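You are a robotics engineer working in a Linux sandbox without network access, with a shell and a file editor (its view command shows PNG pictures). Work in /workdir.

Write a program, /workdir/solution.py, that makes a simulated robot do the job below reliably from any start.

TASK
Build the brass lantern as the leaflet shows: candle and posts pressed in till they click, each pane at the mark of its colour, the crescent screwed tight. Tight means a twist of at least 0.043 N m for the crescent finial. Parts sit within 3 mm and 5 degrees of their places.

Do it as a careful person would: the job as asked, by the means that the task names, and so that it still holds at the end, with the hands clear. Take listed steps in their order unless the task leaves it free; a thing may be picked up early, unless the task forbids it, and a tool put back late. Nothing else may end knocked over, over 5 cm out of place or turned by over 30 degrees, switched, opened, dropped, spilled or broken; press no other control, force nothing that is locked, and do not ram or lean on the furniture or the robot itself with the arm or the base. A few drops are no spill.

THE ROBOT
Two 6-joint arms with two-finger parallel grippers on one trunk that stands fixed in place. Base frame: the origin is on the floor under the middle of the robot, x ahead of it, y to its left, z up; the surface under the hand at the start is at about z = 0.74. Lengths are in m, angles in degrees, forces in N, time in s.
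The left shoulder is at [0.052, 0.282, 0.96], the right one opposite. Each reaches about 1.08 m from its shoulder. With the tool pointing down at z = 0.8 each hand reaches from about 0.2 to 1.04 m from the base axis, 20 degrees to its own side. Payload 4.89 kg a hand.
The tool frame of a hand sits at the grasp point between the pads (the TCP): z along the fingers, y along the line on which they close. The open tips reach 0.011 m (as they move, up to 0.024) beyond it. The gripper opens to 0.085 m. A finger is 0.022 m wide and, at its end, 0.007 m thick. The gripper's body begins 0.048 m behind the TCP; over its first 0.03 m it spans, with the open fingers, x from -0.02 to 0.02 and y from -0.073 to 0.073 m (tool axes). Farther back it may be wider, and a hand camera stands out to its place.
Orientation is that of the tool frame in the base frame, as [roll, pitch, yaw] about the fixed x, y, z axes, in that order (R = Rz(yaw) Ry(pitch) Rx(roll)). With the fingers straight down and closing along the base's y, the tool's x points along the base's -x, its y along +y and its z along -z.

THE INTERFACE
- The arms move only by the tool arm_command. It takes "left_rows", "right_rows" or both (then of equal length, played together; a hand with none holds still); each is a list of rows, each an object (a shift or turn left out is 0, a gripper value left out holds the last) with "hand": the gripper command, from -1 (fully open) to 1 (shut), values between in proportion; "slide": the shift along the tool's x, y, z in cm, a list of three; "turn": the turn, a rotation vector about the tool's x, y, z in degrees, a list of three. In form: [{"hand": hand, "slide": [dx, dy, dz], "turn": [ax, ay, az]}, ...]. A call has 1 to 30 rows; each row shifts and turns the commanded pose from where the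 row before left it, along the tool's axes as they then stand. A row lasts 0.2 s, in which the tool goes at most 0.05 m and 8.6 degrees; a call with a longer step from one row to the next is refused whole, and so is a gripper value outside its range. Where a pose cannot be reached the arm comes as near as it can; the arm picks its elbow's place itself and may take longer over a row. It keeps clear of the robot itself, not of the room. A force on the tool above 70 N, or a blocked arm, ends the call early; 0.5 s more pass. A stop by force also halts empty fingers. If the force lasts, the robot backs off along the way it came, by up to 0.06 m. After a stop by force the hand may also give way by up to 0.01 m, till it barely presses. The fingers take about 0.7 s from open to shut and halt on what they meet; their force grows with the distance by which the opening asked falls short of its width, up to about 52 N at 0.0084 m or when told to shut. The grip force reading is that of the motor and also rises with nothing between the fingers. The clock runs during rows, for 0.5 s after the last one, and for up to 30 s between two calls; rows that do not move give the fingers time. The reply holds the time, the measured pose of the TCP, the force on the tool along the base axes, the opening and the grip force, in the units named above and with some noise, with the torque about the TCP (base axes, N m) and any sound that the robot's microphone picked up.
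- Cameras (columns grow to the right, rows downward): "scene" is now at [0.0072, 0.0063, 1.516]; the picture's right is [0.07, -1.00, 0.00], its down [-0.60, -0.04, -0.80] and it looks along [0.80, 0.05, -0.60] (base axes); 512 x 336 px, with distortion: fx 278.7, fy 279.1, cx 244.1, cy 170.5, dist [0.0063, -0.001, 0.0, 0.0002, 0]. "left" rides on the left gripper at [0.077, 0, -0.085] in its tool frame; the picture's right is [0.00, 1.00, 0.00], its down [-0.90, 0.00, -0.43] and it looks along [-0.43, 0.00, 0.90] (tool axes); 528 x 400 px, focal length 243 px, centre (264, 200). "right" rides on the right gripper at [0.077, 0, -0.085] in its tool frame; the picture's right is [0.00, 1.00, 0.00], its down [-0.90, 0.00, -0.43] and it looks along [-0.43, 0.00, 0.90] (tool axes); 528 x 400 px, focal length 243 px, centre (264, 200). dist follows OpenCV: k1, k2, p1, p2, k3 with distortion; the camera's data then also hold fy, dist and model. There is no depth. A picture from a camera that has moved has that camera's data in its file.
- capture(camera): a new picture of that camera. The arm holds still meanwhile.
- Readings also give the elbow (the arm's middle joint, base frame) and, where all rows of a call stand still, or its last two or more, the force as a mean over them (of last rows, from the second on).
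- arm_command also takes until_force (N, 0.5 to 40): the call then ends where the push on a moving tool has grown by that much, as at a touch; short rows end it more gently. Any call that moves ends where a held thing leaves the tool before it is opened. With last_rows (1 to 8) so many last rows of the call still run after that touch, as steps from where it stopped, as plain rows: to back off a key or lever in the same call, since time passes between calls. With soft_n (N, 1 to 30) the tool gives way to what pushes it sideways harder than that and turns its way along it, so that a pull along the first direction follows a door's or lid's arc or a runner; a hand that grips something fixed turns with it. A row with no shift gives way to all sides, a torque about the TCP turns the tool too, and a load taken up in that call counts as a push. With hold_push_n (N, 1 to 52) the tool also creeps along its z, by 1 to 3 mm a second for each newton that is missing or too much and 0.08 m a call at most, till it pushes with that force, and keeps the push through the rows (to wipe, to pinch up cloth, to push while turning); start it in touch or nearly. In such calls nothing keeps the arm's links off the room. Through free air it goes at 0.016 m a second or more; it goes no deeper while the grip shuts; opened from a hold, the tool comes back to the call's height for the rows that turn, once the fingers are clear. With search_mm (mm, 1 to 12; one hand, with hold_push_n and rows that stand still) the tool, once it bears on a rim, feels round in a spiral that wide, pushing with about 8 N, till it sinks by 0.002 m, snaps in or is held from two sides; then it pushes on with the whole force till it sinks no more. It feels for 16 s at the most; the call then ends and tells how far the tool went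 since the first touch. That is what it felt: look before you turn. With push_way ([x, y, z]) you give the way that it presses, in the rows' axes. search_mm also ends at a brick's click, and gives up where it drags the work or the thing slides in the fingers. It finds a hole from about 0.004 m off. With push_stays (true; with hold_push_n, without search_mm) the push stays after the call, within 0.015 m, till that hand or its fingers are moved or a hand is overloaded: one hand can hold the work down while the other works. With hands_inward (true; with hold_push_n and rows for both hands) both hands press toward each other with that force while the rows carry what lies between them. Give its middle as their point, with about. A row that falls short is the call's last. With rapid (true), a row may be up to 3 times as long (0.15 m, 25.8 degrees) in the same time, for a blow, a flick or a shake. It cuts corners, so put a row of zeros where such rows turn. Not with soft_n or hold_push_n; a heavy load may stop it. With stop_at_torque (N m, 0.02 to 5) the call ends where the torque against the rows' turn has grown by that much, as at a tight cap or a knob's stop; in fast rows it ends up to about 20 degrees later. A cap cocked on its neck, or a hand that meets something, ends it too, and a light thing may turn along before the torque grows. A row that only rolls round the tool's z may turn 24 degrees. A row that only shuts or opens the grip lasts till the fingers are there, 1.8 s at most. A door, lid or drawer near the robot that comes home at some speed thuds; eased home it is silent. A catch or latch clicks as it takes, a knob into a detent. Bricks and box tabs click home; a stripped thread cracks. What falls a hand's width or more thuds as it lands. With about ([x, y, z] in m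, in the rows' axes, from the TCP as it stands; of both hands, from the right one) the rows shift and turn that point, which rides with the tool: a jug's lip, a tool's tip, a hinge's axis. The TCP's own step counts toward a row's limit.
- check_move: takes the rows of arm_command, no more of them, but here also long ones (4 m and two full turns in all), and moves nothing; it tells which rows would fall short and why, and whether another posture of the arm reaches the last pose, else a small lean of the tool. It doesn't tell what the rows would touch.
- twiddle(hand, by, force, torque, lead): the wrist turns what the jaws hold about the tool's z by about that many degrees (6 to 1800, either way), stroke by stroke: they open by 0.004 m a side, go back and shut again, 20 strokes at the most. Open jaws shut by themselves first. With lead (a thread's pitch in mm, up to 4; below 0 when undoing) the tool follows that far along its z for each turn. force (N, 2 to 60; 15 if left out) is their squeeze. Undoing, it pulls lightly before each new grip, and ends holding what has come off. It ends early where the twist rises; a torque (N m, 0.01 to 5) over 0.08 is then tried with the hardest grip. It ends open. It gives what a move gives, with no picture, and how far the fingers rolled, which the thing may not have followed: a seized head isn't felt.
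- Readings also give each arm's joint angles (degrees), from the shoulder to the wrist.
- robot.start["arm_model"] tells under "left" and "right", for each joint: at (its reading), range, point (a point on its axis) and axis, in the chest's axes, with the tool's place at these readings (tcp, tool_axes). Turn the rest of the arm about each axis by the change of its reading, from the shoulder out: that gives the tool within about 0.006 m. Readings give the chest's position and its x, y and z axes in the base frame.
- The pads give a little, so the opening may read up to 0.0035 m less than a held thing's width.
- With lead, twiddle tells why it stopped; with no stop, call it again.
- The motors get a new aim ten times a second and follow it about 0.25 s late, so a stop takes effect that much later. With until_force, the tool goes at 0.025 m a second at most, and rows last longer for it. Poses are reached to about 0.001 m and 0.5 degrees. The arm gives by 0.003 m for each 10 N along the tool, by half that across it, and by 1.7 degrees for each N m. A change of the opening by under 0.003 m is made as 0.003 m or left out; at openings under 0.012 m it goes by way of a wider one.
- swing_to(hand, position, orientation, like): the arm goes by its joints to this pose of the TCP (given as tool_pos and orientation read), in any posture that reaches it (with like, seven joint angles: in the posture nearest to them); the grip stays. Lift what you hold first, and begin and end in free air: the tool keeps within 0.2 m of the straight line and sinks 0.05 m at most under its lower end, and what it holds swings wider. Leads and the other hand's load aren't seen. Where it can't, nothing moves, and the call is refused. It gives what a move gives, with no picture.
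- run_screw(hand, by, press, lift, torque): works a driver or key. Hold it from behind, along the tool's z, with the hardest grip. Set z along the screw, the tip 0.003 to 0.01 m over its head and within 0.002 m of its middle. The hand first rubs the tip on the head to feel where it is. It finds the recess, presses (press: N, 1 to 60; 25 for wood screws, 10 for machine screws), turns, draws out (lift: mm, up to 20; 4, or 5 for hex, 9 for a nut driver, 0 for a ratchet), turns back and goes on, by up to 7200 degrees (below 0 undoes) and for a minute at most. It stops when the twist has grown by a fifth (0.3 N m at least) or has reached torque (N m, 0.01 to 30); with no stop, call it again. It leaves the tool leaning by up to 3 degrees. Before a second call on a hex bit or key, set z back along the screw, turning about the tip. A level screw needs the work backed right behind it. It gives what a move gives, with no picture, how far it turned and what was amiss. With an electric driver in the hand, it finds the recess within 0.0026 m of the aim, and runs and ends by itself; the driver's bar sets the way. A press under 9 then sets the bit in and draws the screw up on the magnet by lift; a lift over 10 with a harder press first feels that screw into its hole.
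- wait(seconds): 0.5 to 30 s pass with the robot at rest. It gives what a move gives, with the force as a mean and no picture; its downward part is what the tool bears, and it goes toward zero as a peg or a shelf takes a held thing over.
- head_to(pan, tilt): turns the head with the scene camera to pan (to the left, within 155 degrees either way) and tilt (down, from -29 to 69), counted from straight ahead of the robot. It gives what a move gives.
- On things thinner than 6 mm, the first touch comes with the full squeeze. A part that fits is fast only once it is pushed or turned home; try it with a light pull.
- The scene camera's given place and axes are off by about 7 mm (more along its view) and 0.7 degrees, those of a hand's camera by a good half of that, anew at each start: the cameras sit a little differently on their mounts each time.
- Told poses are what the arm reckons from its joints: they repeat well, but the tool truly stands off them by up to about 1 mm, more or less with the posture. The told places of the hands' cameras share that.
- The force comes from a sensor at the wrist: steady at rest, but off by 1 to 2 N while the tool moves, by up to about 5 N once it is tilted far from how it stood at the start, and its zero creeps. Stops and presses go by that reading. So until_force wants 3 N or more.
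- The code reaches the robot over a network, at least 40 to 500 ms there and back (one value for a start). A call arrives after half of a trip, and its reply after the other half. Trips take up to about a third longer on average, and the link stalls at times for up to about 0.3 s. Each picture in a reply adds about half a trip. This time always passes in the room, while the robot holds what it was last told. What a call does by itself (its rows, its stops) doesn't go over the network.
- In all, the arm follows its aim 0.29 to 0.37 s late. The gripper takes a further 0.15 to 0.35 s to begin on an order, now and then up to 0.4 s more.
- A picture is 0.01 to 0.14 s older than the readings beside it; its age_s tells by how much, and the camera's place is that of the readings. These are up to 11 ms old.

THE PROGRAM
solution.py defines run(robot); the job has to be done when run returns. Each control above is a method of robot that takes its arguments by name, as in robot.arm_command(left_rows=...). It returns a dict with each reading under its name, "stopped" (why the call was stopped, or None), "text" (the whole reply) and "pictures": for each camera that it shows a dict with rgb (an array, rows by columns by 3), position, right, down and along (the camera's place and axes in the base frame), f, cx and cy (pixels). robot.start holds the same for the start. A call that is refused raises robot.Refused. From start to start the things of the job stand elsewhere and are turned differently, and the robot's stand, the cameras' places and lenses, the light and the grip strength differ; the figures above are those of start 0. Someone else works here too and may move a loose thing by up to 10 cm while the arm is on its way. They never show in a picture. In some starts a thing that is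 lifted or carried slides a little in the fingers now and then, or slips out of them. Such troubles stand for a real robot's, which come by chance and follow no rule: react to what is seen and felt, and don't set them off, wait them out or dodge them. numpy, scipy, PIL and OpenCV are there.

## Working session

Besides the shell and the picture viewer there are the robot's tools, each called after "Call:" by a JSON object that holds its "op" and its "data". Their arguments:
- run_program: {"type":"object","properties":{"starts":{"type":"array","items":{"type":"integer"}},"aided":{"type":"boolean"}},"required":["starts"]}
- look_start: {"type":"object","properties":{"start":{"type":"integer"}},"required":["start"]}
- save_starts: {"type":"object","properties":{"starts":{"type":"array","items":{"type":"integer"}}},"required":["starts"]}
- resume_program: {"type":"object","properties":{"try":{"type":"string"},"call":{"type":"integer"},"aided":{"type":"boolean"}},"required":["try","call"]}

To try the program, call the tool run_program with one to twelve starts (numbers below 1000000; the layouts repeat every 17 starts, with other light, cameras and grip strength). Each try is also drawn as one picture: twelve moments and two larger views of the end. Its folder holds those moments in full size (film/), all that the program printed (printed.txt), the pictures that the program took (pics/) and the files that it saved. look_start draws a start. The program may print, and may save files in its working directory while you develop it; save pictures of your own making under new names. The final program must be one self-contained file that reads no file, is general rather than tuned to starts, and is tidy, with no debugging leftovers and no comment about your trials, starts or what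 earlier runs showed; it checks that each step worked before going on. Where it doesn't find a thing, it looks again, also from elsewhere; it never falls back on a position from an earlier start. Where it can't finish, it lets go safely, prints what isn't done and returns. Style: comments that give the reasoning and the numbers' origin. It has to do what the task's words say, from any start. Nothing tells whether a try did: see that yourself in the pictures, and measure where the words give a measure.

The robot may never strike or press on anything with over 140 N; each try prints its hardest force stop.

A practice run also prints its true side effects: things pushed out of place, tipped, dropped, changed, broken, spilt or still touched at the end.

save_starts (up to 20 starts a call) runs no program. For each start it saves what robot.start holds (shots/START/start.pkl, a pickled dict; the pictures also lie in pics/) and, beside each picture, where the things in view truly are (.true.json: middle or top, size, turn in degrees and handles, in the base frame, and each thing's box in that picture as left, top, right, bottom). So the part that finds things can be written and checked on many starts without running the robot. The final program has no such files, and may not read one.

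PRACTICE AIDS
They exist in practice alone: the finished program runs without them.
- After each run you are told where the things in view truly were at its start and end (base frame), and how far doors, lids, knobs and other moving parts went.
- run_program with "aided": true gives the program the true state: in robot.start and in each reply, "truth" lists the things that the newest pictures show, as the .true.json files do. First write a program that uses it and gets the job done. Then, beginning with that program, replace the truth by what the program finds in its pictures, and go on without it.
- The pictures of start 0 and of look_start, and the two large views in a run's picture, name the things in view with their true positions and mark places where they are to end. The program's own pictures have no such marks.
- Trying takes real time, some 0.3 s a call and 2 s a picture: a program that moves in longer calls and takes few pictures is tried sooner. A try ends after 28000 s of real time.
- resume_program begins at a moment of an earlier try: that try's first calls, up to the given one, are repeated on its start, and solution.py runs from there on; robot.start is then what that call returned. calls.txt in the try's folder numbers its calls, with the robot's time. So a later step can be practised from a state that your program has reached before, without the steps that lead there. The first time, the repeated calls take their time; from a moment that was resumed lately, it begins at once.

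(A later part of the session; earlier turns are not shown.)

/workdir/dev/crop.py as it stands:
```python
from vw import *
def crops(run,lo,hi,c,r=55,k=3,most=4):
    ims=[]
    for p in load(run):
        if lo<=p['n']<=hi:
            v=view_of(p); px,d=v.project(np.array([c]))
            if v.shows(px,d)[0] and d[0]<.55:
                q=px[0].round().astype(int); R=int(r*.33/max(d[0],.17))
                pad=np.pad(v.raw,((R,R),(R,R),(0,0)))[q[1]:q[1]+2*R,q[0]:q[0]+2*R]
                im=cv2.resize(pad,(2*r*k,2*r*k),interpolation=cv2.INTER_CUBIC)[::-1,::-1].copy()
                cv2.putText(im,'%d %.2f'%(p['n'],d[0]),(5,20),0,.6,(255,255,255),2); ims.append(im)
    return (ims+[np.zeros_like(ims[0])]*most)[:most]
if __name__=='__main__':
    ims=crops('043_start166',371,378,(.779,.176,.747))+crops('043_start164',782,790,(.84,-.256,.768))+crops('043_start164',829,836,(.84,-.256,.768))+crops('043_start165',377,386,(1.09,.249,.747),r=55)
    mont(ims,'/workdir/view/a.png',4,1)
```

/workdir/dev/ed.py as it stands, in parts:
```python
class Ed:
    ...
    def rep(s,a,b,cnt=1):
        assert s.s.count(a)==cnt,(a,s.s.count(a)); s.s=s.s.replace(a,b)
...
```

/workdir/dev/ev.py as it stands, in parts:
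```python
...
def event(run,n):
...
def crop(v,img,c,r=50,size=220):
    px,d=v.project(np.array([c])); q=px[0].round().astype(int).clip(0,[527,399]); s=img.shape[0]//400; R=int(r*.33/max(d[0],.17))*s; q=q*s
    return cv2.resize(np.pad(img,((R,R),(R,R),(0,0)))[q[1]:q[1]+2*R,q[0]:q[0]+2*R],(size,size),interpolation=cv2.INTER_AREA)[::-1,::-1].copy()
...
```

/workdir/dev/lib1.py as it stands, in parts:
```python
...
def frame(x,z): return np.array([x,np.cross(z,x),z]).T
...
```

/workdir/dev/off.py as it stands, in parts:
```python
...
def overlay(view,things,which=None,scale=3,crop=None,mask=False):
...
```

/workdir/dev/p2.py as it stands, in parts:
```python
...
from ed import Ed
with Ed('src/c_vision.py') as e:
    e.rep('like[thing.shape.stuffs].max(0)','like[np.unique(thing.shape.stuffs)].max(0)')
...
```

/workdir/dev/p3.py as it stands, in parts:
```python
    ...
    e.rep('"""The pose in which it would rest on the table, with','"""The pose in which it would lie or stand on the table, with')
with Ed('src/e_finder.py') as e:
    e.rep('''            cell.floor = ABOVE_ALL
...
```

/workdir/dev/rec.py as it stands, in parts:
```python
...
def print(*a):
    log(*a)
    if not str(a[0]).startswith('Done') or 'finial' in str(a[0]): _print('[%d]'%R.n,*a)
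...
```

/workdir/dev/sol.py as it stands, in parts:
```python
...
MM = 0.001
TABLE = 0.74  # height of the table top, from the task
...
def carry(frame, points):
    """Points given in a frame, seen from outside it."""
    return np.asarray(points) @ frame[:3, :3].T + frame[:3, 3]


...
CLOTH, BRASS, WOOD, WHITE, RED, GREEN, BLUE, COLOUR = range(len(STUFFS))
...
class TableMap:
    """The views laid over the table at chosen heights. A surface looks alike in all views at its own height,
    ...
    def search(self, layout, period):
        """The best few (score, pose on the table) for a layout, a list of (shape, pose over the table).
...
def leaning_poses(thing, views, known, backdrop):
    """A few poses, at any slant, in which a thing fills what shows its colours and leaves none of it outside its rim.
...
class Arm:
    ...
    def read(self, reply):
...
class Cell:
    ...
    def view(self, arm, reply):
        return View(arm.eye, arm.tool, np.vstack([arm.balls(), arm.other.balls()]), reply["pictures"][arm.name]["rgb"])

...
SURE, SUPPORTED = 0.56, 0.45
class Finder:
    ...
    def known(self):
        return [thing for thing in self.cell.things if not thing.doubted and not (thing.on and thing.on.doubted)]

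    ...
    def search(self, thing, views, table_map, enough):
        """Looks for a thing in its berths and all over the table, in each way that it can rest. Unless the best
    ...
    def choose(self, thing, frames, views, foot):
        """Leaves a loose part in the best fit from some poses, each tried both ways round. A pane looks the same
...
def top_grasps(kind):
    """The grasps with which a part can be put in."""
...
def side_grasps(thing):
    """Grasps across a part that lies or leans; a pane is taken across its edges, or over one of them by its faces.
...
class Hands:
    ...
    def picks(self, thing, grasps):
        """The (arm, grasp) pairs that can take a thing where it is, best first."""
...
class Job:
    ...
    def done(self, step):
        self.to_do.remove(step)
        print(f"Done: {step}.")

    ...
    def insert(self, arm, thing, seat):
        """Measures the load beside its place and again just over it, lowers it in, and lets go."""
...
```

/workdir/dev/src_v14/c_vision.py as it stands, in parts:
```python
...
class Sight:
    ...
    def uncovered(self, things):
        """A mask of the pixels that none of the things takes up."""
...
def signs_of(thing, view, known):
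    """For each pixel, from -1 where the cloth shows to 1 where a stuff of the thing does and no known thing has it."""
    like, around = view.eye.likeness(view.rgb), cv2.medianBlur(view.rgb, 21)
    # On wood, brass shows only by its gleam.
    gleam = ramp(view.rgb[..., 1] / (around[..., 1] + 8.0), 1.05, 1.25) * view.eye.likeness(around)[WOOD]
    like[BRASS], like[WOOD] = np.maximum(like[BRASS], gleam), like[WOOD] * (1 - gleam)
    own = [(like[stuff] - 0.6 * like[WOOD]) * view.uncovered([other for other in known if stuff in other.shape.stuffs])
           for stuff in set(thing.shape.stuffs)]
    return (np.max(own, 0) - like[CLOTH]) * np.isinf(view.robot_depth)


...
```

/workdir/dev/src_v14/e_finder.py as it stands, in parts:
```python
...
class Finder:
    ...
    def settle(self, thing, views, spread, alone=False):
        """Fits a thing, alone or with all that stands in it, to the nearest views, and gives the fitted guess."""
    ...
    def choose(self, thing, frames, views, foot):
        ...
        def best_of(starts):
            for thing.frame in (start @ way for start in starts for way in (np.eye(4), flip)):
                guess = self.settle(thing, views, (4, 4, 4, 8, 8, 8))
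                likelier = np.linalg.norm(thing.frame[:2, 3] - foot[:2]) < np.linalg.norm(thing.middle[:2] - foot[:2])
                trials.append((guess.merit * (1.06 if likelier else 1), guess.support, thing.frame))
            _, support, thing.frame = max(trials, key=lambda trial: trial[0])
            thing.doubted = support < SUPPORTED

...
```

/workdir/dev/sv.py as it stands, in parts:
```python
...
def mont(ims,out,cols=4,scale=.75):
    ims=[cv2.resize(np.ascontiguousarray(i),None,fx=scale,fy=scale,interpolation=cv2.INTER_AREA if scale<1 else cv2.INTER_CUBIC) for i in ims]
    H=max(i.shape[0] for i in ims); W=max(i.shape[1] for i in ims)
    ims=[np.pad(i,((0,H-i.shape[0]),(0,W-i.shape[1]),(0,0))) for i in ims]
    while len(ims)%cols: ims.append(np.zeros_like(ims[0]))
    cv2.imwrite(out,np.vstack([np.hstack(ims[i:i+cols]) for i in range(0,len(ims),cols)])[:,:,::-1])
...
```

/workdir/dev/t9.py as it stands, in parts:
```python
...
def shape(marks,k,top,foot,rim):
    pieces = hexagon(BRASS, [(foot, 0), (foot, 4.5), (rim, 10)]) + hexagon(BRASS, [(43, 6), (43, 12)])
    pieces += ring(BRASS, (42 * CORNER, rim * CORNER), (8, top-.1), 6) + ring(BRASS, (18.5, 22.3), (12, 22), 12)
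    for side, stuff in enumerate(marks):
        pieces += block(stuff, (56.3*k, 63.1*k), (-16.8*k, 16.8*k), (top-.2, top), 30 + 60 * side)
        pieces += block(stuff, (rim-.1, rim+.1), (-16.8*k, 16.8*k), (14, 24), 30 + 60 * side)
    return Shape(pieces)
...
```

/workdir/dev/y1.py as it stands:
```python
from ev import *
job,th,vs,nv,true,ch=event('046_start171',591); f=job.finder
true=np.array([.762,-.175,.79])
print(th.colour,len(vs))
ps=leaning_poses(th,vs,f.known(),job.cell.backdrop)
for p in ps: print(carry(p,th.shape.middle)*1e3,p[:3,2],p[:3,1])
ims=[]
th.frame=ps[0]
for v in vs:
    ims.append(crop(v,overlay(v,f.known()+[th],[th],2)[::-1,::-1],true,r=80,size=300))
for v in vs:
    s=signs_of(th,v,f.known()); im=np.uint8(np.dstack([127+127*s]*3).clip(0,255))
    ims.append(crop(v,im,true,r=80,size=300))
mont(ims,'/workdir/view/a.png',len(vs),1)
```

View /workdir/view/a.png

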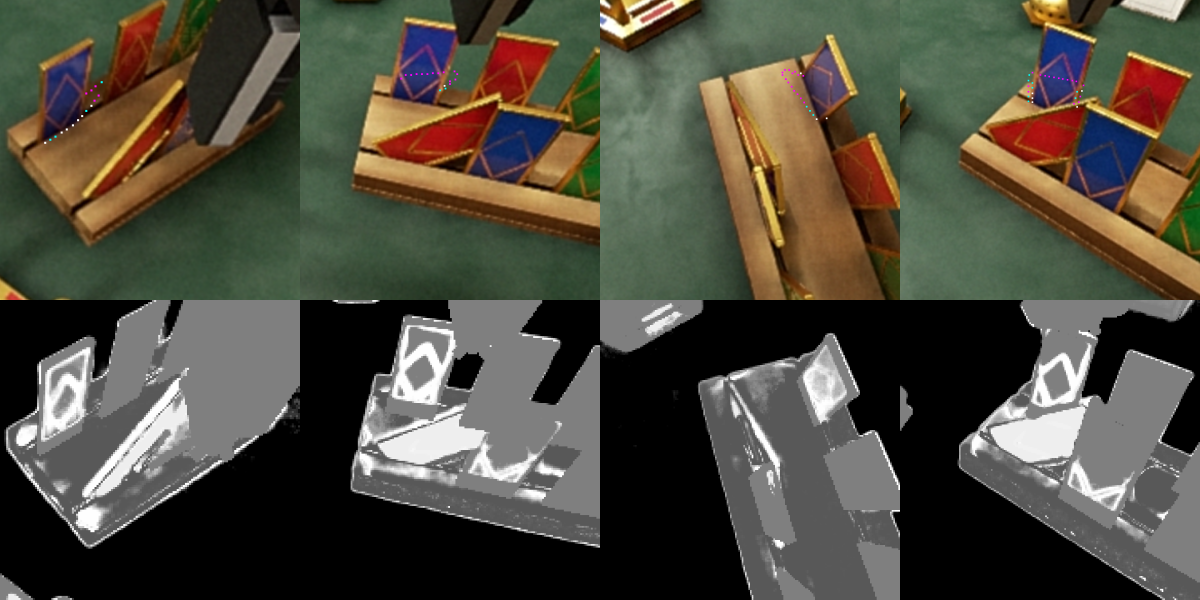

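```bash
cd /workdir && export OMP_NUM_THREADS=1 OPENBLAS_NUM_THREADS=1 && python - <<'E'
import sys; sys.path.insert(0,'dev')
from ed import Ed
with Ed('src/c_vision.py') as e:
    e.rep('''    own = [(like[stuff] - 0.6 * like[WOOD]) * view.uncovered([other for other in known if stuff in other.shape.stuffs])
           for stuff in set(thing.shape.stuffs)]
''','''    own = []
    for stuff in set(thing.shape.stuffs):
        rival = BRASS if stuff == RED else stuff  # brass in the shade looks red too
        clear = view.uncovered([other for other in known if rival in other.shape.stuffs])
        own.append((like[stuff] - 0.6 * like[WOOD]) * clear)
''')
with Ed('src/e_finder.py') as e:
    e.rep('''                guess = self.settle(thing, views, (4, 4, 4, 8, 8, 8))
''','''                guess = self.settle(thing, views, (4, 4, 4, 8, 8, 8))
                guess.support *= carry(thing.frame, thing.shape.corners)[:, 2].min() > TABLE - 6 * MM  # not sunk
''')
E
python dev/build.py; cd dev; python y1.py
```

```text
4 4
[ 777.69 -167.18  771.95] [ 0.05 -0.76  0.65] [0.99 0.11 0.06]
[ 771.1  -160.67  781.45] [ 0.39 -0.75 -0.54] [-0.87 -0.5   0.06]
[ 772.18 -158.87  776.26] [ 0.35 -0.49 -0.8 ] [-0.77 -0.64  0.06]
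[ 773.59 -163.2   778.08] [-0.05 -0.6   0.8 ] [-0.99 -0.05 -0.09]
```

View /workdir/view/a.png

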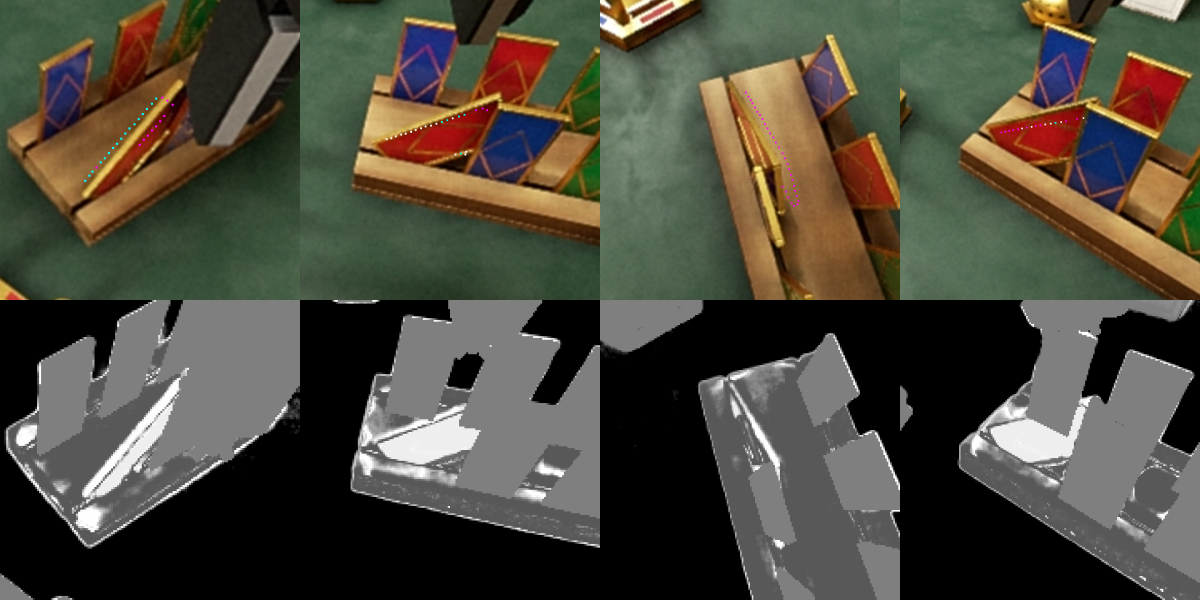

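```bash
cd /workdir/dev && export OMP_NUM_THREADS=1 OPENBLAS_NUM_THREADS=1 && cat > y2.py <<'E'
from ev import *
job,th,vs,nv,true,ch=event('046_start171',591); f=job.finder
true=np.array([.762,-.175,.79]); foot=th.frame[:3,3]
f.search(th,vs,TableMap(vs,f.known()),SURE); f.choose(th,[th.frame]+leaning_poses(th,vs,f.known(),job.cell.backdrop),vs,foot)
print(th.doubted,th.middle*1e3,th.frame[:3,2],th.frame[:3,1])
ims=[crop(v,overlay(v,f.known()+[th],[th],2)[::-1,::-1],true,r=70,size=330) for v in vs]
mont(ims,'/workdir/view/a.png',len(vs),1)
print([(a.name,round(g.cost,2)) for a,g in job.hands.picks(th,top_grasps(th.kind)+side_grasps(th))][:10])
E
python y2.py; (python x7.py 046_start170 046_start171 046_start172 046_start173 > /tmp/r1.txt 2>&1 &); (python x7.py 046_start174 046_start175 046_start176 046_start177 > /tmp/r2.txt 2>&1 &)
```

```text
False [ 766.39 -172.23  795.89] [ 0.04 -0.69  0.72] [ 1.    0.04 -0.01]
[('right', np.float64(0.3)), ('right', np.float64(0.39)), ('right', np.float64(0.3)), ('left', np.float64(0.3)), ('right', np.float64(0.39)), ('left', np.float64(0.3)), ('right', np.float64(0.79)), ('right', np.float64(0.79)), ('right', np.float64(0.9)), ('right', np.float64(0.98))]
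```

View /workdir/view/a.png

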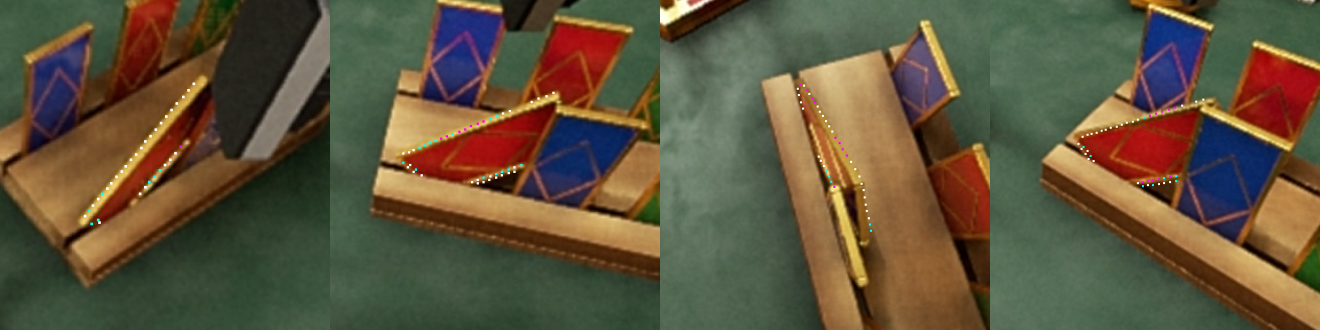

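```bash
cd /workdir && tail -30 runs/046_start174/log.txt | cut -c1-230; echo; tail -40 runs/046_start175/log.txt | cut -c1-230
```

```text
[771 1928s] choose pane  [618.7 144.  760.4] axis [-0.01, 1.0, 0.0] [(574, 0.74), (571, 0.73), (527, 0.45), (530, 0.44), (568, 0.71), (568, 0.7), (573, 0.73), (572, 0.72), (573, 0.73), (571, 0.72), (573, 0.73), (571, 0.72), (573, 
[779 1948s] pick pane left tilt 0 w 4.5 [] F [-1.3 -0.8 -0.6]
[784 1971s]  measure True rough [-0.6 -0.   0.3 -0.   1.  -0.1] base [0. 0. 0.] 112/0.43 110/0.40 109/0.29 110/0.25 113/0.41 107/0.45 101/0.33 104/0.46 136/0.32 106/0.39 [] truth (array([ 0.7, -0.6,  0.1]), 45)
[788 1980s]  close pane True [(15.9, [0.4, -0.3, -0.8]), (15.9, [0.2, -0.4, -0.8]), (4.5, [-0.6, -0.9, -0.7])]
[797 2009s]  measure True rough [-2.3 -0.  -3.2  0.  -0.5  0.1] base [ 1.1 -0.5 -0. ] 132/0.60 126/0.63 126/0.64 118/0.53 131/0.64 127/0.64 131/0.63 135/0.49 107/0.36 162/0.25 [('base', 1191, 0.61)] truth (array([1.4, 1.3, 3.5]), 
[801 2022s]  measure True fine [ 1.4 -0.2  0.5 -0.  -0.2  0. ] base [-0.   0.1  0.1] 55/0.37 [('base', 1078, 0.54)] truth (array([0.7, 0.6, 2.6]), 0)
[809 2040s]  press (np.True_, False) start [-0.3  0.4] (0.1 0.1 -2.7|0 -0 4) (0.1 -0.0 -2.7|0 -0 1)
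[814 2046s]  check pane [[('pane', 30, 0.75), ('base', 990, 0.59)]] truth (array([ 0.4, -0.2,  0.5]), 0)
[821 2063s] pick pane right tilt 4 w 4.5 [] F [ 0.2 -0.3 -0.6]
[825 2093s]  measure True rough [ 1.7 -0.2  0.2 -0.1 -1.2  0.1] base [-0.8  0.6  0.2] 111/0.56 112/0.55 110/0.54 104/0.44 109/0.56 107/0.56 111/0.57 145/0.28 64/0.24 138/0.29 [('base', 978, 0.52)] truth (array([ 0.1, -0.8,  0.6]),
[829 2104s]  measure True fine [-0.1  0.   0.  -0.  -0.   0. ] base [ 0.4 -0.3 -0.2] 27/0.80 [('base', 747, 0.57)] truth (array([ 0.6, -0.2,  0.5]), 1)
[839 2125s]  press (np.True_, False) start [-0.8 -0.5] (-0.0 0.0 3.2|-1 3 0) (-0.2 0.2 0.4|-0 1 0) (-0.2 0.2 -0.7|-0 0 3) (-0.2 0.2 -0.7|-0 0 3)
[844 2131s]  check pane [[('pane', 47, 0.48), ('base', 718, 0.53)]] truth (array([ 1.1, -0.8,  0.7]), 2)
[850 2157s] Trying again: the pane had to be drawn into the open.
[858 2172s] search pane NOT FOUND [(141, 0.01), (149, 0.08), (106, 0.02), (150, 0.05), (122, 0.03), (130, 0.02), (6, 0.0)]
[858 2172s] choose pane  [ 758.9 -360.9  767.6] axis [-0.53, -0.85, 0.07] [(101, 0.54), (92, 0.53), (286, 0.56), (287, 0.58), (117, 0.77), (136, 0.74), (119, 0.54), (123, 0.54), (117, 0.8), (137, 0.75), (143, 0.74), (142, 0.73), (
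[866 2190s] choose pane  [ 758.  -359.9  765.9] axis [-0.51, -0.86, 0.02] [(424, 0.71), (442, 0.71), (659, 0.45), (657, 0.44), (668, 0.48), (668, 0.47), (338, 0.76), (343, 0.76), (378, 0.72), (397, 0.72), (656, 0.73), (681, 0.72),
[866 2190s] Trying again: no hand can grip the pane.
[866 2190s] Trying again: no hand can grip the pane.
[866 2190s] Trying again: no hand can grip the pane.
[866 2190s] Trying again: no hand can grip the pane.
[866 2190s] Trying again: no hand can grip the pane.
[866 2190s] Trying again: no hand can grip the pane.
[866 2190s] Trying again: no hand can grip the pane.
[866 2190s] Trying again: no hand can grip the pane.
[866 2190s] Trying again: no hand can grip the pane.
[866 2190s] Trying again: no hand can grip the pane.
[866 2190s] Trying again: no hand can grip the pane.
[866 2190s] Trying again: no hand can grip the pane.
[866 2190s] Giving up: no hand can grip the pane. Not done: panes, crown, dome, finial.

[873 1924s] Trying again: no hand can grip the dome.
[873 1924s] Trying again: no hand can grip the dome.
[873 1924s] Trying again: no hand can grip the dome.
[873 1924s] Trying again: no hand can grip the dome.
[873 1924s] Trying again: no hand can grip the dome.
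[873 1924s] FAILED dome no hand can grip the dome
[873 1924s] Done: dome.
[873 1924s] cpu 397 mem 347
[881 1948s] pick finial right tilt 2 w 22.8 [] F [-0.5 -1.5 -1.9]
[881 1948s] DROP finial at 3 of 13 (0.03 of 0.10 m) [ 836.  -211.6  778.4]
[883 1953s] Trying again: the finial slipped out of the right hand.
[893 1972s] search finial [ 835.6 -201.6  749. ] [(183, 0.85), (169, 0.37), (183, 0.85), (171, 0.37), (0, 0.0)]
[893 1972s] choose finial  [ 836.1 -201.5  749. ] axis [0.25, 0.95, -0.21] [(183, 0.85), (192, 0.3), (39, 0.79), (60, 0.22), (41, 0.66), (48, 0.39), (40, 0.55), (48, 0.51), (36, 0.73), (50, 0.4)] truth None
[901 1986s] choose finial  [ 836.6 -201.5  746.1] axis [0.25, 0.94, -0.24] [(342, 0.89), (338, 0.18)] truth None
[909 2000s] pick finial right tilt 0 w 22.8 [] F [-0.5 -1.6 -1.3]
[914 2012s]  measure True rough [-0.7 -1.6 -0.2 -0.7 -0.5  0.9] base [-0. -0. -0.] 87/0.52 72/0.33 74/0.30 74/0.05 81/0.53 77/0.51 83/0.26 75/0.36 88/0.23 73/0.33 [] truth None
[918 2020s]  close finial True [(24.5, [-0.1, 1.2, 1.1]), (24.5, [-0.1, 1.2, 0.2]), (4.1, [-0.1, 0.8, 0.3])]
[927 2046s]  measure True rough [ 1.7  0.  -1.1 -0.  -2.7 -0.1] base [-1.  -0.9  0.3] 35/0.86 32/0.82 35/0.80 52/0.32 37/0.85 30/0.86 44/0.82 32/0.85 38/0.07 32/0.87 [('base', 565, 0.65)] truth None
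[931 2058s]  measure True fine [-0.2 -0.   0.1 -0.   0.1 -0. ] base [-0.1 -0.3  0. ] 32/0.73 [('base', 594, 0.6)] truth None
[943 2084s]  thread (-6.4 -3.0 -25.0|-0.4) H(-6.4 -3.0 -33.6|-0.8) (0.1 0.3 -54.8|-0.6) H(0.0 0.3 -63.1|-1.3)
[949 2100s] Trying again: the finial slipped out of the left hand.
[958 2117s] search finial NOT FOUND [(31, 0.03), (32, 0.2), (42, 0.17), (32, 0.09), (38, 0.08), (39, 0.09), (157, 0.1)]
[958 2117s] choose finial NOT FOUND [1139.    99.7  749. ] axis [0.2, -0.96, -0.21] [(44, 0.18), (43, 0.12), (22, 0.71), (20, 0.51), (22, 0.77), (18, 0.53), (21, 0.8), (21, 0.34), (22, 0.56), (20, 0.36)] truth None
[961 2127s] search finial NOT FOUND [(68, 0.1), (78, 0.05), (78, 0.03), (74, 0.08), (80, 0.03), (82, 0.04), (157, 0.1)]
[961 2127s] choose finial  [927.3  99.1 750. ] axis [0.39, -0.85, -0.35] [(65, 0.12), (67, 0.02), (57, 0.56), (54, 0.21), (66, 0.51), (86, 0.33), (51, 0.74), (51, 0.42), (51, 0.57), (76, 0.2)] truth None
[961 2127s] choose finial  [927.4  99.1 749.6] axis [0.39, -0.84, -0.38] [(51, 0.7), (39, 0.46)] truth None
[961 2127s] Trying again: no hand can grip the finial.
[961 2127s] Trying again: no hand can grip the finial.
[961 2127s] Trying again: no hand can grip the finial.
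[961 2127s] Trying again: no hand can grip the finial.
[961 2127s] Trying again: no hand can grip the finial.
[961 2127s] Trying again: no hand can grip the finial.
[961 2127s] Trying again: no hand can grip the finial.
[961 2127s] Trying again: no hand can grip the finial.
[961 2127s] Trying again: no hand can grip the finial.
[961 2127s] Trying again: no hand can grip the finial.
[961 2127s] Trying again: no hand can grip the finial.
[961 2127s] FAILED finial no hand can grip the finial
[961 2127s] Done: finial.
[961 2127s] cpu 466 mem 347
```

```bash
cd /workdir && grep -n -B1 -A12 'DROP dome' runs/046_start175/log.txt | cut -c1-200 | head -70; cat dev/drop2.py; cd dev; export OMP_NUM_THREADS=1 OPENBLAS_NUM_THREADS=1; python - <<'E'
from crop import *
ims=crops('046_start174',851,858,(.758,-.36,.767),r=80,k=2)+crops('046_start175',850,873,(.939,.107,.767),r=80,k=2)
mont(ims,'/workdir/view/a.png',4,1)
E
```

```text
147-[825 1818s] pick dome right tilt 0 w 20.7 [] F [-0.4 -0.9 -2.2]
148:[826 1821s] DROP dome at 23 of 33 (0.57 of 0.72 m) [725.8  48.6 935.8]
149-[828 1843s] Trying again: the dome slipped out of the right hand.
150-[838 1861s] search dome NOT FOUND [(221, 0.18), (223, 0.21), (219, 0.23), (203, 0.3), (207, 0.28), (217, 0.3), (101, 0.16)]
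151-[838 1861s] choose dome NOT FOUND [956.3 116.2 783.7] axis [0.66, 0.7, 0.26] [(213, 0.3), (181, 0.06), (224, 0.39), (196, 0.35), (217, 0.41), (218, 0.13), (214, 0.4), (222, 0.3), (225, 0.35), (221
152-[847 1878s] search dome NOT FOUND [(470, 0.2), (480, 0.19), (485, 0.17), (101, 0.16)]
153-[847 1878s] choose dome NOT FOUND [949.7 104.9 761.8] axis [-0.41, 0.15, -0.9] [(459, 0.29), (495, 0.42), (486, 0.33), (448, 0.2), (509, 0.33), (457, 0.16), (489, 0.25), (471, 0.22), (491, 0.27), 
154-[873 1924s] search dome NOT FOUND [(402, 0.19), (408, 0.19), (404, 0.21), (50, 0.27)]
155-[873 1924s] choose dome  [947.8 102.7 759.2] axis [-0.49, 0.06, -0.87] [(378, 0.25), (395, 0.48), (414, 0.31), (390, 0.18), (438, 0.28), (392, 0.2)] truth (array([-8.8,  4.3,  7.8]), 125)
156-[873 1924s] Trying again: no hand can grip the dome.
157-[873 1924s] Trying again: no hand can grip the dome.
158-[873 1924s] Trying again: no hand can grip the dome.
159-[873 1924s] Trying again: no hand can grip the dome.
160-[873 1924s] Trying again: no hand can grip the dome.
# ---- dev only: lets each listed part go once at a random point of its way
DROP={'post':.55,'pane':.55,'candle':.5,'crown':.5,'dome':.5,'finial':.5}; STOP_AFTER=None
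DICE=None; SEEN=set(); _go=Cell.go
def go(self,arm,goal,thorough=False):
    global DICE
    if DICE is None: DICE=np.random.default_rng(int(abs(R.start['left_tool_pos'][0]*1e4+R.start['pictures']['left']['rgb'].sum())))
    t=arm.load
    if t and id(t) not in SEEN and t.name in DROP and len(t.berths)>(t.name in('post','pane')):
        way=route(Space(self,arm,beside=arm.other.balls()),goal,self.dice if thorough else None)
        if way:
            SEEN.add(id(t))
            if DICE.random()<DROP[t.name]:
                s=np.cumsum([apart(a,b)[0] for a,b in zip([arm.tool]+way,way)]); k=int(np.searchsorted(s,DICE.random()*min(s[-1],.09 if t.name in('post','pane') else 9)))
                rows,last=[],arm.tool
                for tool in way[:k+3]:
                    for ahead in line(last,tool,ROW_SLIDE):
                        step,last=step_between(last,ahead),ahead; rows.append({"slide":(100*step[:3]).tolist(),"turn":np.degrees(step[3:]).tolist()})
                rows[max(len(rows)-4,0)].update(jaw_row(arm.opening+.008))
                log('DROP',t.name,'at %d of %d (%.2f of %.2f m)'%(k,len(way),s[k],s[-1]),(way[k]@arm.in_hand)[:3,3]*1e3)
                arm.load=None; self.command(arm,rows+[{}]*2); arm.load=t; self.jaws(arm,0); log('DROP failed')
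    return _go(self,arm,goal,thorough)
Cell.go=go
_add=Job.add
def add(self,thing,seat):
    try: _add(self,thing,seat)
    except BoxedIn as e: print('BOXED',e); raise
    except Trouble as e:
        print('FAILED',thing.name,e); arm=self.cell.holder(thing)
        if arm: arm.load=None; self.cell.jaws(arm,.085)
        if thing.doubted: self.cell.things.remove(thing)
Job.add=add
```

View /workdir/view/a.png

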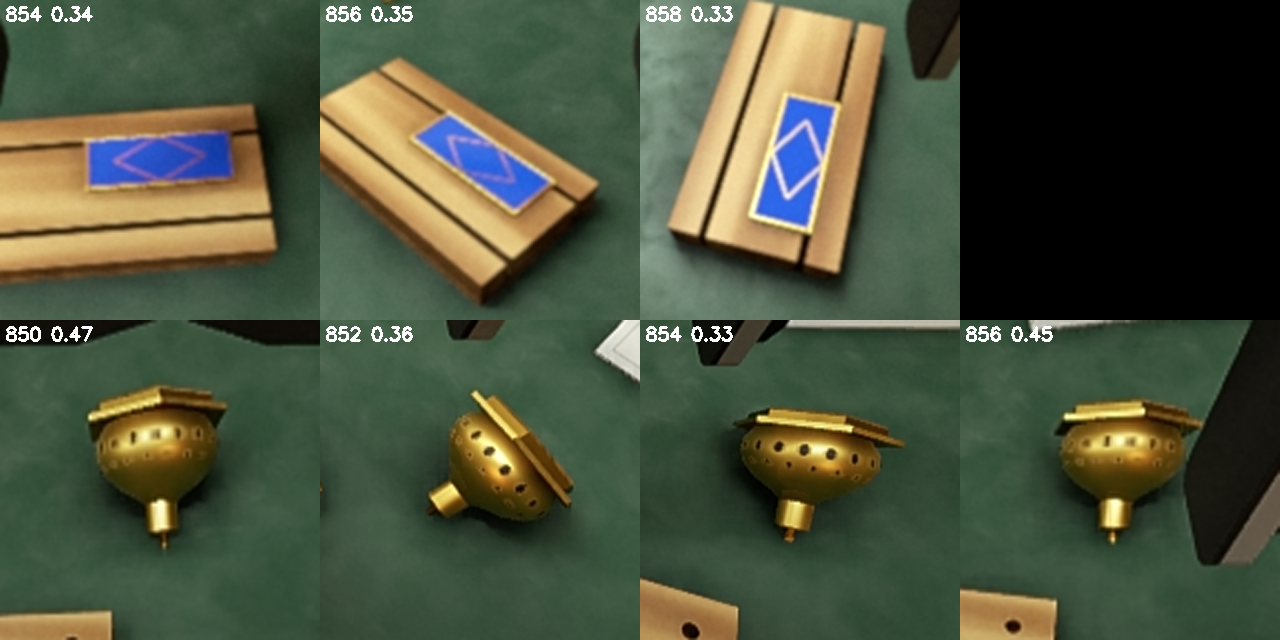

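```bash
cd /workdir && python - <<'E'
import glob,re,collections,os
nat=collections.Counter(); done=collections.Counter(); forced=collections.Counter()
for d in sorted(glob.glob('runs/*')):
    f=d+'/log.txt' if os.path.exists(d+'/log.txt') else d+'/printed.txt'
    if not os.path.exists(f): continue
    L=open(f).read().split('\n'); last=None
    if int(d[5:8])<15: continue
    for l in L:
        m=re.search(r'DROP (\w+) at',l)
        if m: last=m[1]; forced[last]+=1
        m=re.search(r'Trying again: the (\w+) slipped',l)
        if m:
            if last==m[1]: last=None
            else:
                nat[m[1]]+=1
                if m[1] not in('pane','post'): print(d,l[:100])
        m=re.search(r'Done: (\w+)',l)
        if m: done[m[1]]+=1
print('natural',nat); print('forced',forced); print('done',done)
E
grep -H -A6 'DROP \(dome\|crown\)' runs/*/log.txt | grep 'DROP\|choose\|search' | cut -c6-170 | head -70
```

```text
runs/025_start72 [809 1725s] Trying again: the finial slipped out of the left hand.
runs/025_start77 [50 89s] Trying again: the base slipped out of the right hand.
runs/025_start77 [997 1860s] Trying again: the dome slipped out of the right hand.
runs/025_start77 [1081 2022s] Trying again: the finial slipped out of the left hand.
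runs/027_start89 [35 64s] Trying again: the base slipped out of the right hand.
runs/028_start102 [547 1120s] Trying again: the finial slipped out of the right hand.
runs/028_start102 [570 1175s] Trying again: the finial slipped out of the right hand.
runs/028_start98 [583 1195s] Trying again: the dome slipped out of the right hand.
runs/028_start99 [64 140s] Trying again: the base slipped out of the right hand.
runs/030_start209 Trying again: the finial slipped out of the left hand.
runs/030_start211 Trying again: the finial slipped out of the left hand.
runs/030_start220 Trying again: the base slipped out of the right hand.
runs/034_start110 [542 1035s] Trying again: the dome slipped out of the right hand.
runs/034_start209 [501 1036s] Trying again: the crown slipped out of the left hand.
runs/034_start209 [584 1221s] Trying again: the finial slipped out of the right hand.
runs/034_start216 [536 1175s] Trying again: the crown slipped out of the left hand.
runs/034_start216 [597 1317s] Trying again: the dome slipped out of the right hand.
runs/037_start140 [652 1413s] Trying again: the finial slipped out of the left hand.
runs/037_start146 [574 1096s] Trying again: the finial slipped out of the left hand.
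runs/046_start172 [1060 2266s] Trying again: the finial slipped out of the left hand.
runs/046_start175 [949 2100s] Trying again: the finial slipped out of the left hand.
natural Counter({'pane': 25, 'post': 22, 'finial': 11, 'base': 4, 'dome': 4, 'crown': 2})
forced Counter({'post': 116, 'pane': 113, 'candle': 18, 'finial': 14, 'crown': 11, 'dome': 11})
done Counter({'base': 148, 'candle': 143, 'posts': 142, 'panes': 131, 'crown': 122, 'dome': 122, 'crescent': 66, 'finial': 55})
025_start76/log.txt:[914 2029s] DROP crown at 20 of 22 (0.41 of 0.42 m) [764.4  -5.6 897.9]
025_start76/log.txt-[926 2062s] search crown [763.9  -5.3 855.4] [(623, 0.73)]
025_start76/log.txt:[963 2130s] DROP dome at 7 of 21 (0.15 of 0.43 m) [ 966.9 -166.9  800.8]
025_start76/log.txt-[975 2157s] search dome [ 981.7 -230.9  781.5] [(293, 0.9), (282, 0.6), (280, 0.9), (267, 0.61), (282, 0.9), (279, 0.59), (28, 0.08)]
025_start76/log.txt-[975 2157s] choose dome  [ 981.8 -230.9  781.5] axis [0.0, 0.0, 1.0] [(286, 0.9), (286, 0.12), (176, 0.1), (167, 0.0), (159, 0.13), (178, 0.04), 
025_start76/log.txt-[979 2164s] choose dome  [ 981.6 -230.2  781.5] axis [0.0, 0.0, 1.0] [(278, 0.84), (304, 0.03)] truth (array([-0.6,  0.2,  0.5]), 0)
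025_start77/log.txt:[917 1708s] DROP crown at 13 of 21 (0.29 of 0.42 m) [794.5 -48.2 899.7]
025_start77/log.txt-[928 1737s] search crown [846.  -37.8 747. ] [(310, 0.85), (315, 0.78), (309, 0.84), (566, 0.16)]
025_start77/log.txt-[928 1737s] choose crown  [846.1 -37.6 747. ] axis [0.0, -0.0, 1.0] [(309, 0.87), (318, 0.83), (143, 0.05), (134, 0.05), (124, 0.03), (130, 0.03)
025_start77/log.txt-[934 1751s] choose crown  [844.1 -38.7 747. ] axis [0.0, -0.0, 1.0] [(848, 0.85), (824, 0.77)] truth (array([ 0.9,  0.7, -0. ]), 0)
025_start77/log.txt:[971 1813s] DROP dome at 12 of 13 (0.28 of 0.28 m) [797.5  11.4 881.8]
025_start77/log.txt-[982 1834s] search dome [847.2 -35.8 781.5] [(237, 0.9), (246, 0.91), (236, 0.7), (40, 0.09)]
025_start77/log.txt-[982 1834s] choose dome  [847.2 -35.7 781.5] axis [0.0, -0.0, 1.0] [(233, 0.91), (264, 0.14), (116, 0.12), (100, 0.09), (125, 0.1), (98, 0.0), (1
025_start77/log.txt-[989 1848s] choose dome  [846.7 -35.6 781.5] axis [-0.0, 0.0, 1.0] [(339, 0.89), (466, 0.09)] truth (array([0.3, 0.6, 0.5]), 0)
025_start79/log.txt:[695 1484s] DROP crown at 14 of 24 (0.30 of 0.43 m) [849.4 117.5 881. ]
025_start79/log.txt-[707 1511s] search crown [857.1 119.2 747. ] [(525, 0.82), (528, 0.54), (527, 0.82), (678, 0.19)]
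025_start79/log.txt-[707 1511s] choose crown  [857.4 119.1 747. ] axis [0.0, -0.0, 1.0] [(526, 0.82), (527, 0.73), (131, 0.13), (124, 0.13), (102, 0.13), (102, 0.16)
025_start79/log.txt-[715 1533s] choose crown  [856.2 119.  747. ] axis [0.0, 0.0, 1.0] [(764, 0.69), (759, 0.63)] truth (array([ 0.8, -0. , -0. ]), 0)
025_start81/log.txt:[824 1594s] DROP crown at 11 of 21 (0.25 of 0.43 m) [877.6  91.4 887.9]
025_start81/log.txt-[836 1620s] search crown [868.6 104.8 747. ] [(640, 0.88), (651, 0.67), (632, 0.89), (694, 0.21)]
025_start81/log.txt-[836 1620s] choose crown  [868.7 104.7 747. ] axis [-0.0, -0.0, 1.0] [(642, 0.89), (623, 0.79), (158, 0.1), (150, 0.07), (150, 0.07), (176, 0.06)
025_start81/log.txt-[844 1634s] choose crown  [868.2 105.  747. ] axis [-0.0, 0.0, 1.0] [(1248, 0.81), (1277, 0.72)] truth (array([ 0.8, -0. , -0. ]), 0)
025_start84/log.txt:[799 1842s] DROP crown at 15 of 26 (0.29 of 0.47 m) [814.4  74.4 880.1]
025_start84/log.txt-[811 1874s] search crown [834.7  49.7 747. ] [(491, 0.75), (504, 0.74), (481, 0.41), (534, 0.19)]
025_start84/log.txt-[811 1874s] choose crown  [831.9  51.  752.6] axis [0.09, 0.01, 1.0] [(499, 0.88), (490, 0.74), (119, 0.11), (109, 0.12), (94, 0.1), (95, 0.11), 
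025_start84/log.txt-[823 1906s] choose crown  [830.9  51.6 754. ] axis [0.09, 0.01, 1.0] [(1243, 0.8), (1225, 0.7)] truth (array([ 0.1, -0.6, -1. ]), 6)
025_start84/log.txt:[861 1989s] DROP dome at 2 of 16 (0.07 of 0.29 m) [924.8  42.8 779.6]
025_start84/log.txt-[873 2015s] search dome [1007.2   18.8  781.5] [(269, 0.88), (270, 0.88), (270, 0.62), (52, 0.26)]
025_start84/log.txt-[873 2015s] choose dome  [1007.2   18.9  781.5] axis [0.0, 0.0, 1.0] [(269, 0.87), (259, 0.05), (175, 0.14), (183, 0.03), (180, 0.15), (191, 0.08
025_start84/log.txt-[875 2020s] choose dome  [1007.2   19.2  781.5] axis [0.0, -0.0, 1.0] [(410, 0.86), (411, 0.03)] truth (array([-1.2, -0.2,  0.5]), 0)
041_start150/log.txt:[823 1890s] DROP dome at 6 of 14 (0.14 of 0.29 m) [ 929.8 -205.7  817.3]
041_start150/log.txt-[835 1916s] search dome [ 970.9 -220.4  781.5] [(261, 0.87), (261, 0.68), (254, 0.88), (91, 0.11)]
041_start150/log.txt-[835 1916s] choose dome  [ 971.2 -220.4  781.5] axis [-0.0, -0.0, 1.0] [(258, 0.88), (285, 0.09), (155, 0.08), (160, 0.0), (159, 0.1), (164, 0.0
041_start153/log.txt:[717 1597s] DROP crown at 11 of 20 (0.29 of 0.45 m) [795.2   1.8 894.1]
041_start153/log.txt-[728 1632s] search crown [820.9  -8.7 747. ] [(390, 0.85), (382, 0.85), (391, 0.77), (576, 0.2)]
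041_start153/log.txt-[728 1632s] choose crown  [821.1  -8.7 747. ] axis [0.0, -0.0, 1.0] [(383, 0.86), (383, 0.78), (86, 0.11), (88, 0.11), (84, 0.11), (86, 0.11), (
041_start153/log.txt:[765 1716s] DROP dome at 6 of 23 (0.17 of 0.48 m) [953.7 -60.3 775.4]
041_start153/log.txt-[778 1744s] search dome [ 987.8 -106.6  781.5] [(272, 0.96), (265, 0.88), (264, 0.96), (283, 0.83), (265, 0.93), (264, 0.96), (2, 0.46)]
041_start153/log.txt-[778 1744s] choose dome  [ 988.4 -106.8  781.5] axis [0.0, 0.0, 1.0] [(270, 0.95), (270, 0.1), (192, 0.13), (187, 0.05), (189, 0.15), (187, 0.01
041_start156/log.txt:[742 1783s] DROP crown at 6 of 28 (0.11 of 0.50 m) [909.4 -27.5 790.7]
041_start156/log.txt:[790 1914s] DROP dome at 19 of 38 (0.47 of 0.86 m) [590.8 -99.8 782. ]
041_start156/log.txt-[802 1959s] search dome [ 595.9 -126.4  781.5] [(273, 0.93), (275, 0.92), (272, 0.58), (87, 0.08)]
041_start156/log.txt-[802 1959s] choose dome  [ 596.2 -126.3  781.5] axis [-0.0, -0.0, 1.0] [(274, 0.93), (282, 0.09), (369, 0.05), (377, 0.01), (367, 0.05), (397, 0
041_start158/log.txt:[829 1681s] DROP dome at 12 of 18 (0.30 of 0.41 m) [ 903.2 -127.   832.8]
041_start158/log.txt-[840 1699s] search dome [ 908.6 -135.6  781.5] [(285, 0.88), (287, 0.88), (280, 0.53), (95, 0.16)]
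041_start158/log.txt-[840 1699s] choose dome  [ 908.5 -135.5  781.5] axis [0.0, 0.0, 1.0] [(286, 0.88), (313, 0.07), (208, 0.09), (225, 0.0), (176, 0.11), (149, 0.0)
046_start170/log.txt:[926 2176s] DROP crown at 4 of 25 (0.08 of 0.48 m) [974.9 125.2 825.8]
046_start170/log.txt-[939 2221s] search crown [977.6 132.6 747. ] [(587, 0.95), (565, 0.55), (121, 0.0)]
046_start170/log.txt-[939 2221s] choose crown  [977.7 132.6 747. ] axis [0.0, 0.0, 1.0] [(589, 0.95), (575, 0.8), (197, 0.09), (191, 0.08), (221, 0.08), (219, 0.08),
046_start170/log.txt:[977 2324s] DROP dome at 19 of 22 (0.43 of 0.48 m) [801.8  76.1 856.4]
046_start170/log.txt-[989 2354s] search dome [811.4  68.  781.5] [(265, 0.68), (260, 0.92), (260, 0.9), (42, 0.18)]
046_start170/log.txt-[989 2354s] choose dome  [811.2  68.  781.5] axis [-0.0, 0.0, 1.0] [(261, 0.92), (272, 0.21), (109, 0.0), (117, 0.01), (105, 0.02), (128, 0.01),
046_start172/log.txt:[923 1968s] DROP crown at 21 of 23 (0.41 of 0.42 m) [702.6  80.2 897.9]
046_start172/log.txt-[935 2006s] search crown [703.1  80.8 855.3] [(624, 0.86)]
046_start172/log.txt:[972 2073s] DROP dome at 2 of 14 (0.07 of 0.27 m) [931.3 -38.8 770.7]
046_start172/log.txt-[984 2098s] search dome [989.7 -79.2 781.5] [(268, 0.91), (267, 0.92), (265, 0.66), (270, 0.91), (268, 0.73), (12, 0.0)]
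046_start172/log.txt-[984 2098s] choose dome  [989.6 -79.2 781.5] axis [-0.0, 0.0, 1.0] [(267, 0.92), (269, 0.06), (187, 0.12), (184, 0.02), (183, 0.13), (181, 0.0),
046_start173/log.txt:[945 2050s] DROP crown at 10 of 26 (0.24 of 0.56 m) [836.2 -56.  827.3]
046_start173/log.txt-[956 2085s] search crown [846.7 -76.4 747. ] [(617, 0.93), (617, 0.93), (615, 0.84), (298, 0.22)]
046_start173/log.txt-[956 2085s] choose crown  [846.6 -76.4 747. ] axis [0.0, 0.0, 1.0] [(618, 0.93), (600, 0.86), (99, 0.04), (97, 0.03), (58, 0.35), (57, 0.29), (5
046_start173/log.txt:[995 2182s] DROP dome at 17 of 25 (0.32 of 0.48 m) [831.2  91.6 845.3]
046_start173/log.txt-[1006 2223s] search dome [917.4  60.2 781.5] [(193, 0.93), (198, 0.72), (193, 0.92), (192, 0.91), (112, 0.1)]
046_start173/log.txt-[1006 2223s] choose dome  [918.1  60.1 781.5] axis [-0.0, 0.0, 1.0] [(192, 0.91), (216, 0.03), (189, 0.53), (224, 0.17), (257, 0.22), (224, 0.13
046_start175/log.txt:[826 1821s] DROP dome at 23 of 33 (0.57 of 0.72 m) [725.8  48.6 935.8]
046_start175/log.txt-[838 1861s] search dome NOT FOUND [(221, 0.18), (223, 0.21), (219, 0.23), (203, 0.3), (207, 0.28), (217, 0.3), (101, 0.16)]
046_start175/log.txt-[838 1861s] choose dome NOT FOUND [956.3 116.2 783.7] axis [0.66, 0.7, 0.26] [(213, 0.3), (181, 0.06), (224, 0.39), (196, 0.35), (217, 0.41), (2
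046_start175/log.txt-[847 1878s] search dome NOT FOUND [(470, 0.2), (480, 0.19), (485, 0.17), (101, 0.16)]
046_start175/log.txt-[847 1878s] choose dome NOT FOUND [949.7 104.9 761.8] axis [-0.41, 0.15, -0.9] [(459, 0.29), (495, 0.42), (486, 0.33), (448, 0.2), (509, 0.33), 
046_start175/log.txt-[873 1924s] search dome NOT FOUND [(402, 0.19), (408, 0.19), (404, 0.21), (50, 0.27)]
046_start177/log.txt:[1075 2349s] DROP crown at 7 of 22 (0.16 of 0.46 m) [910.2 -53.2 856. ]
```

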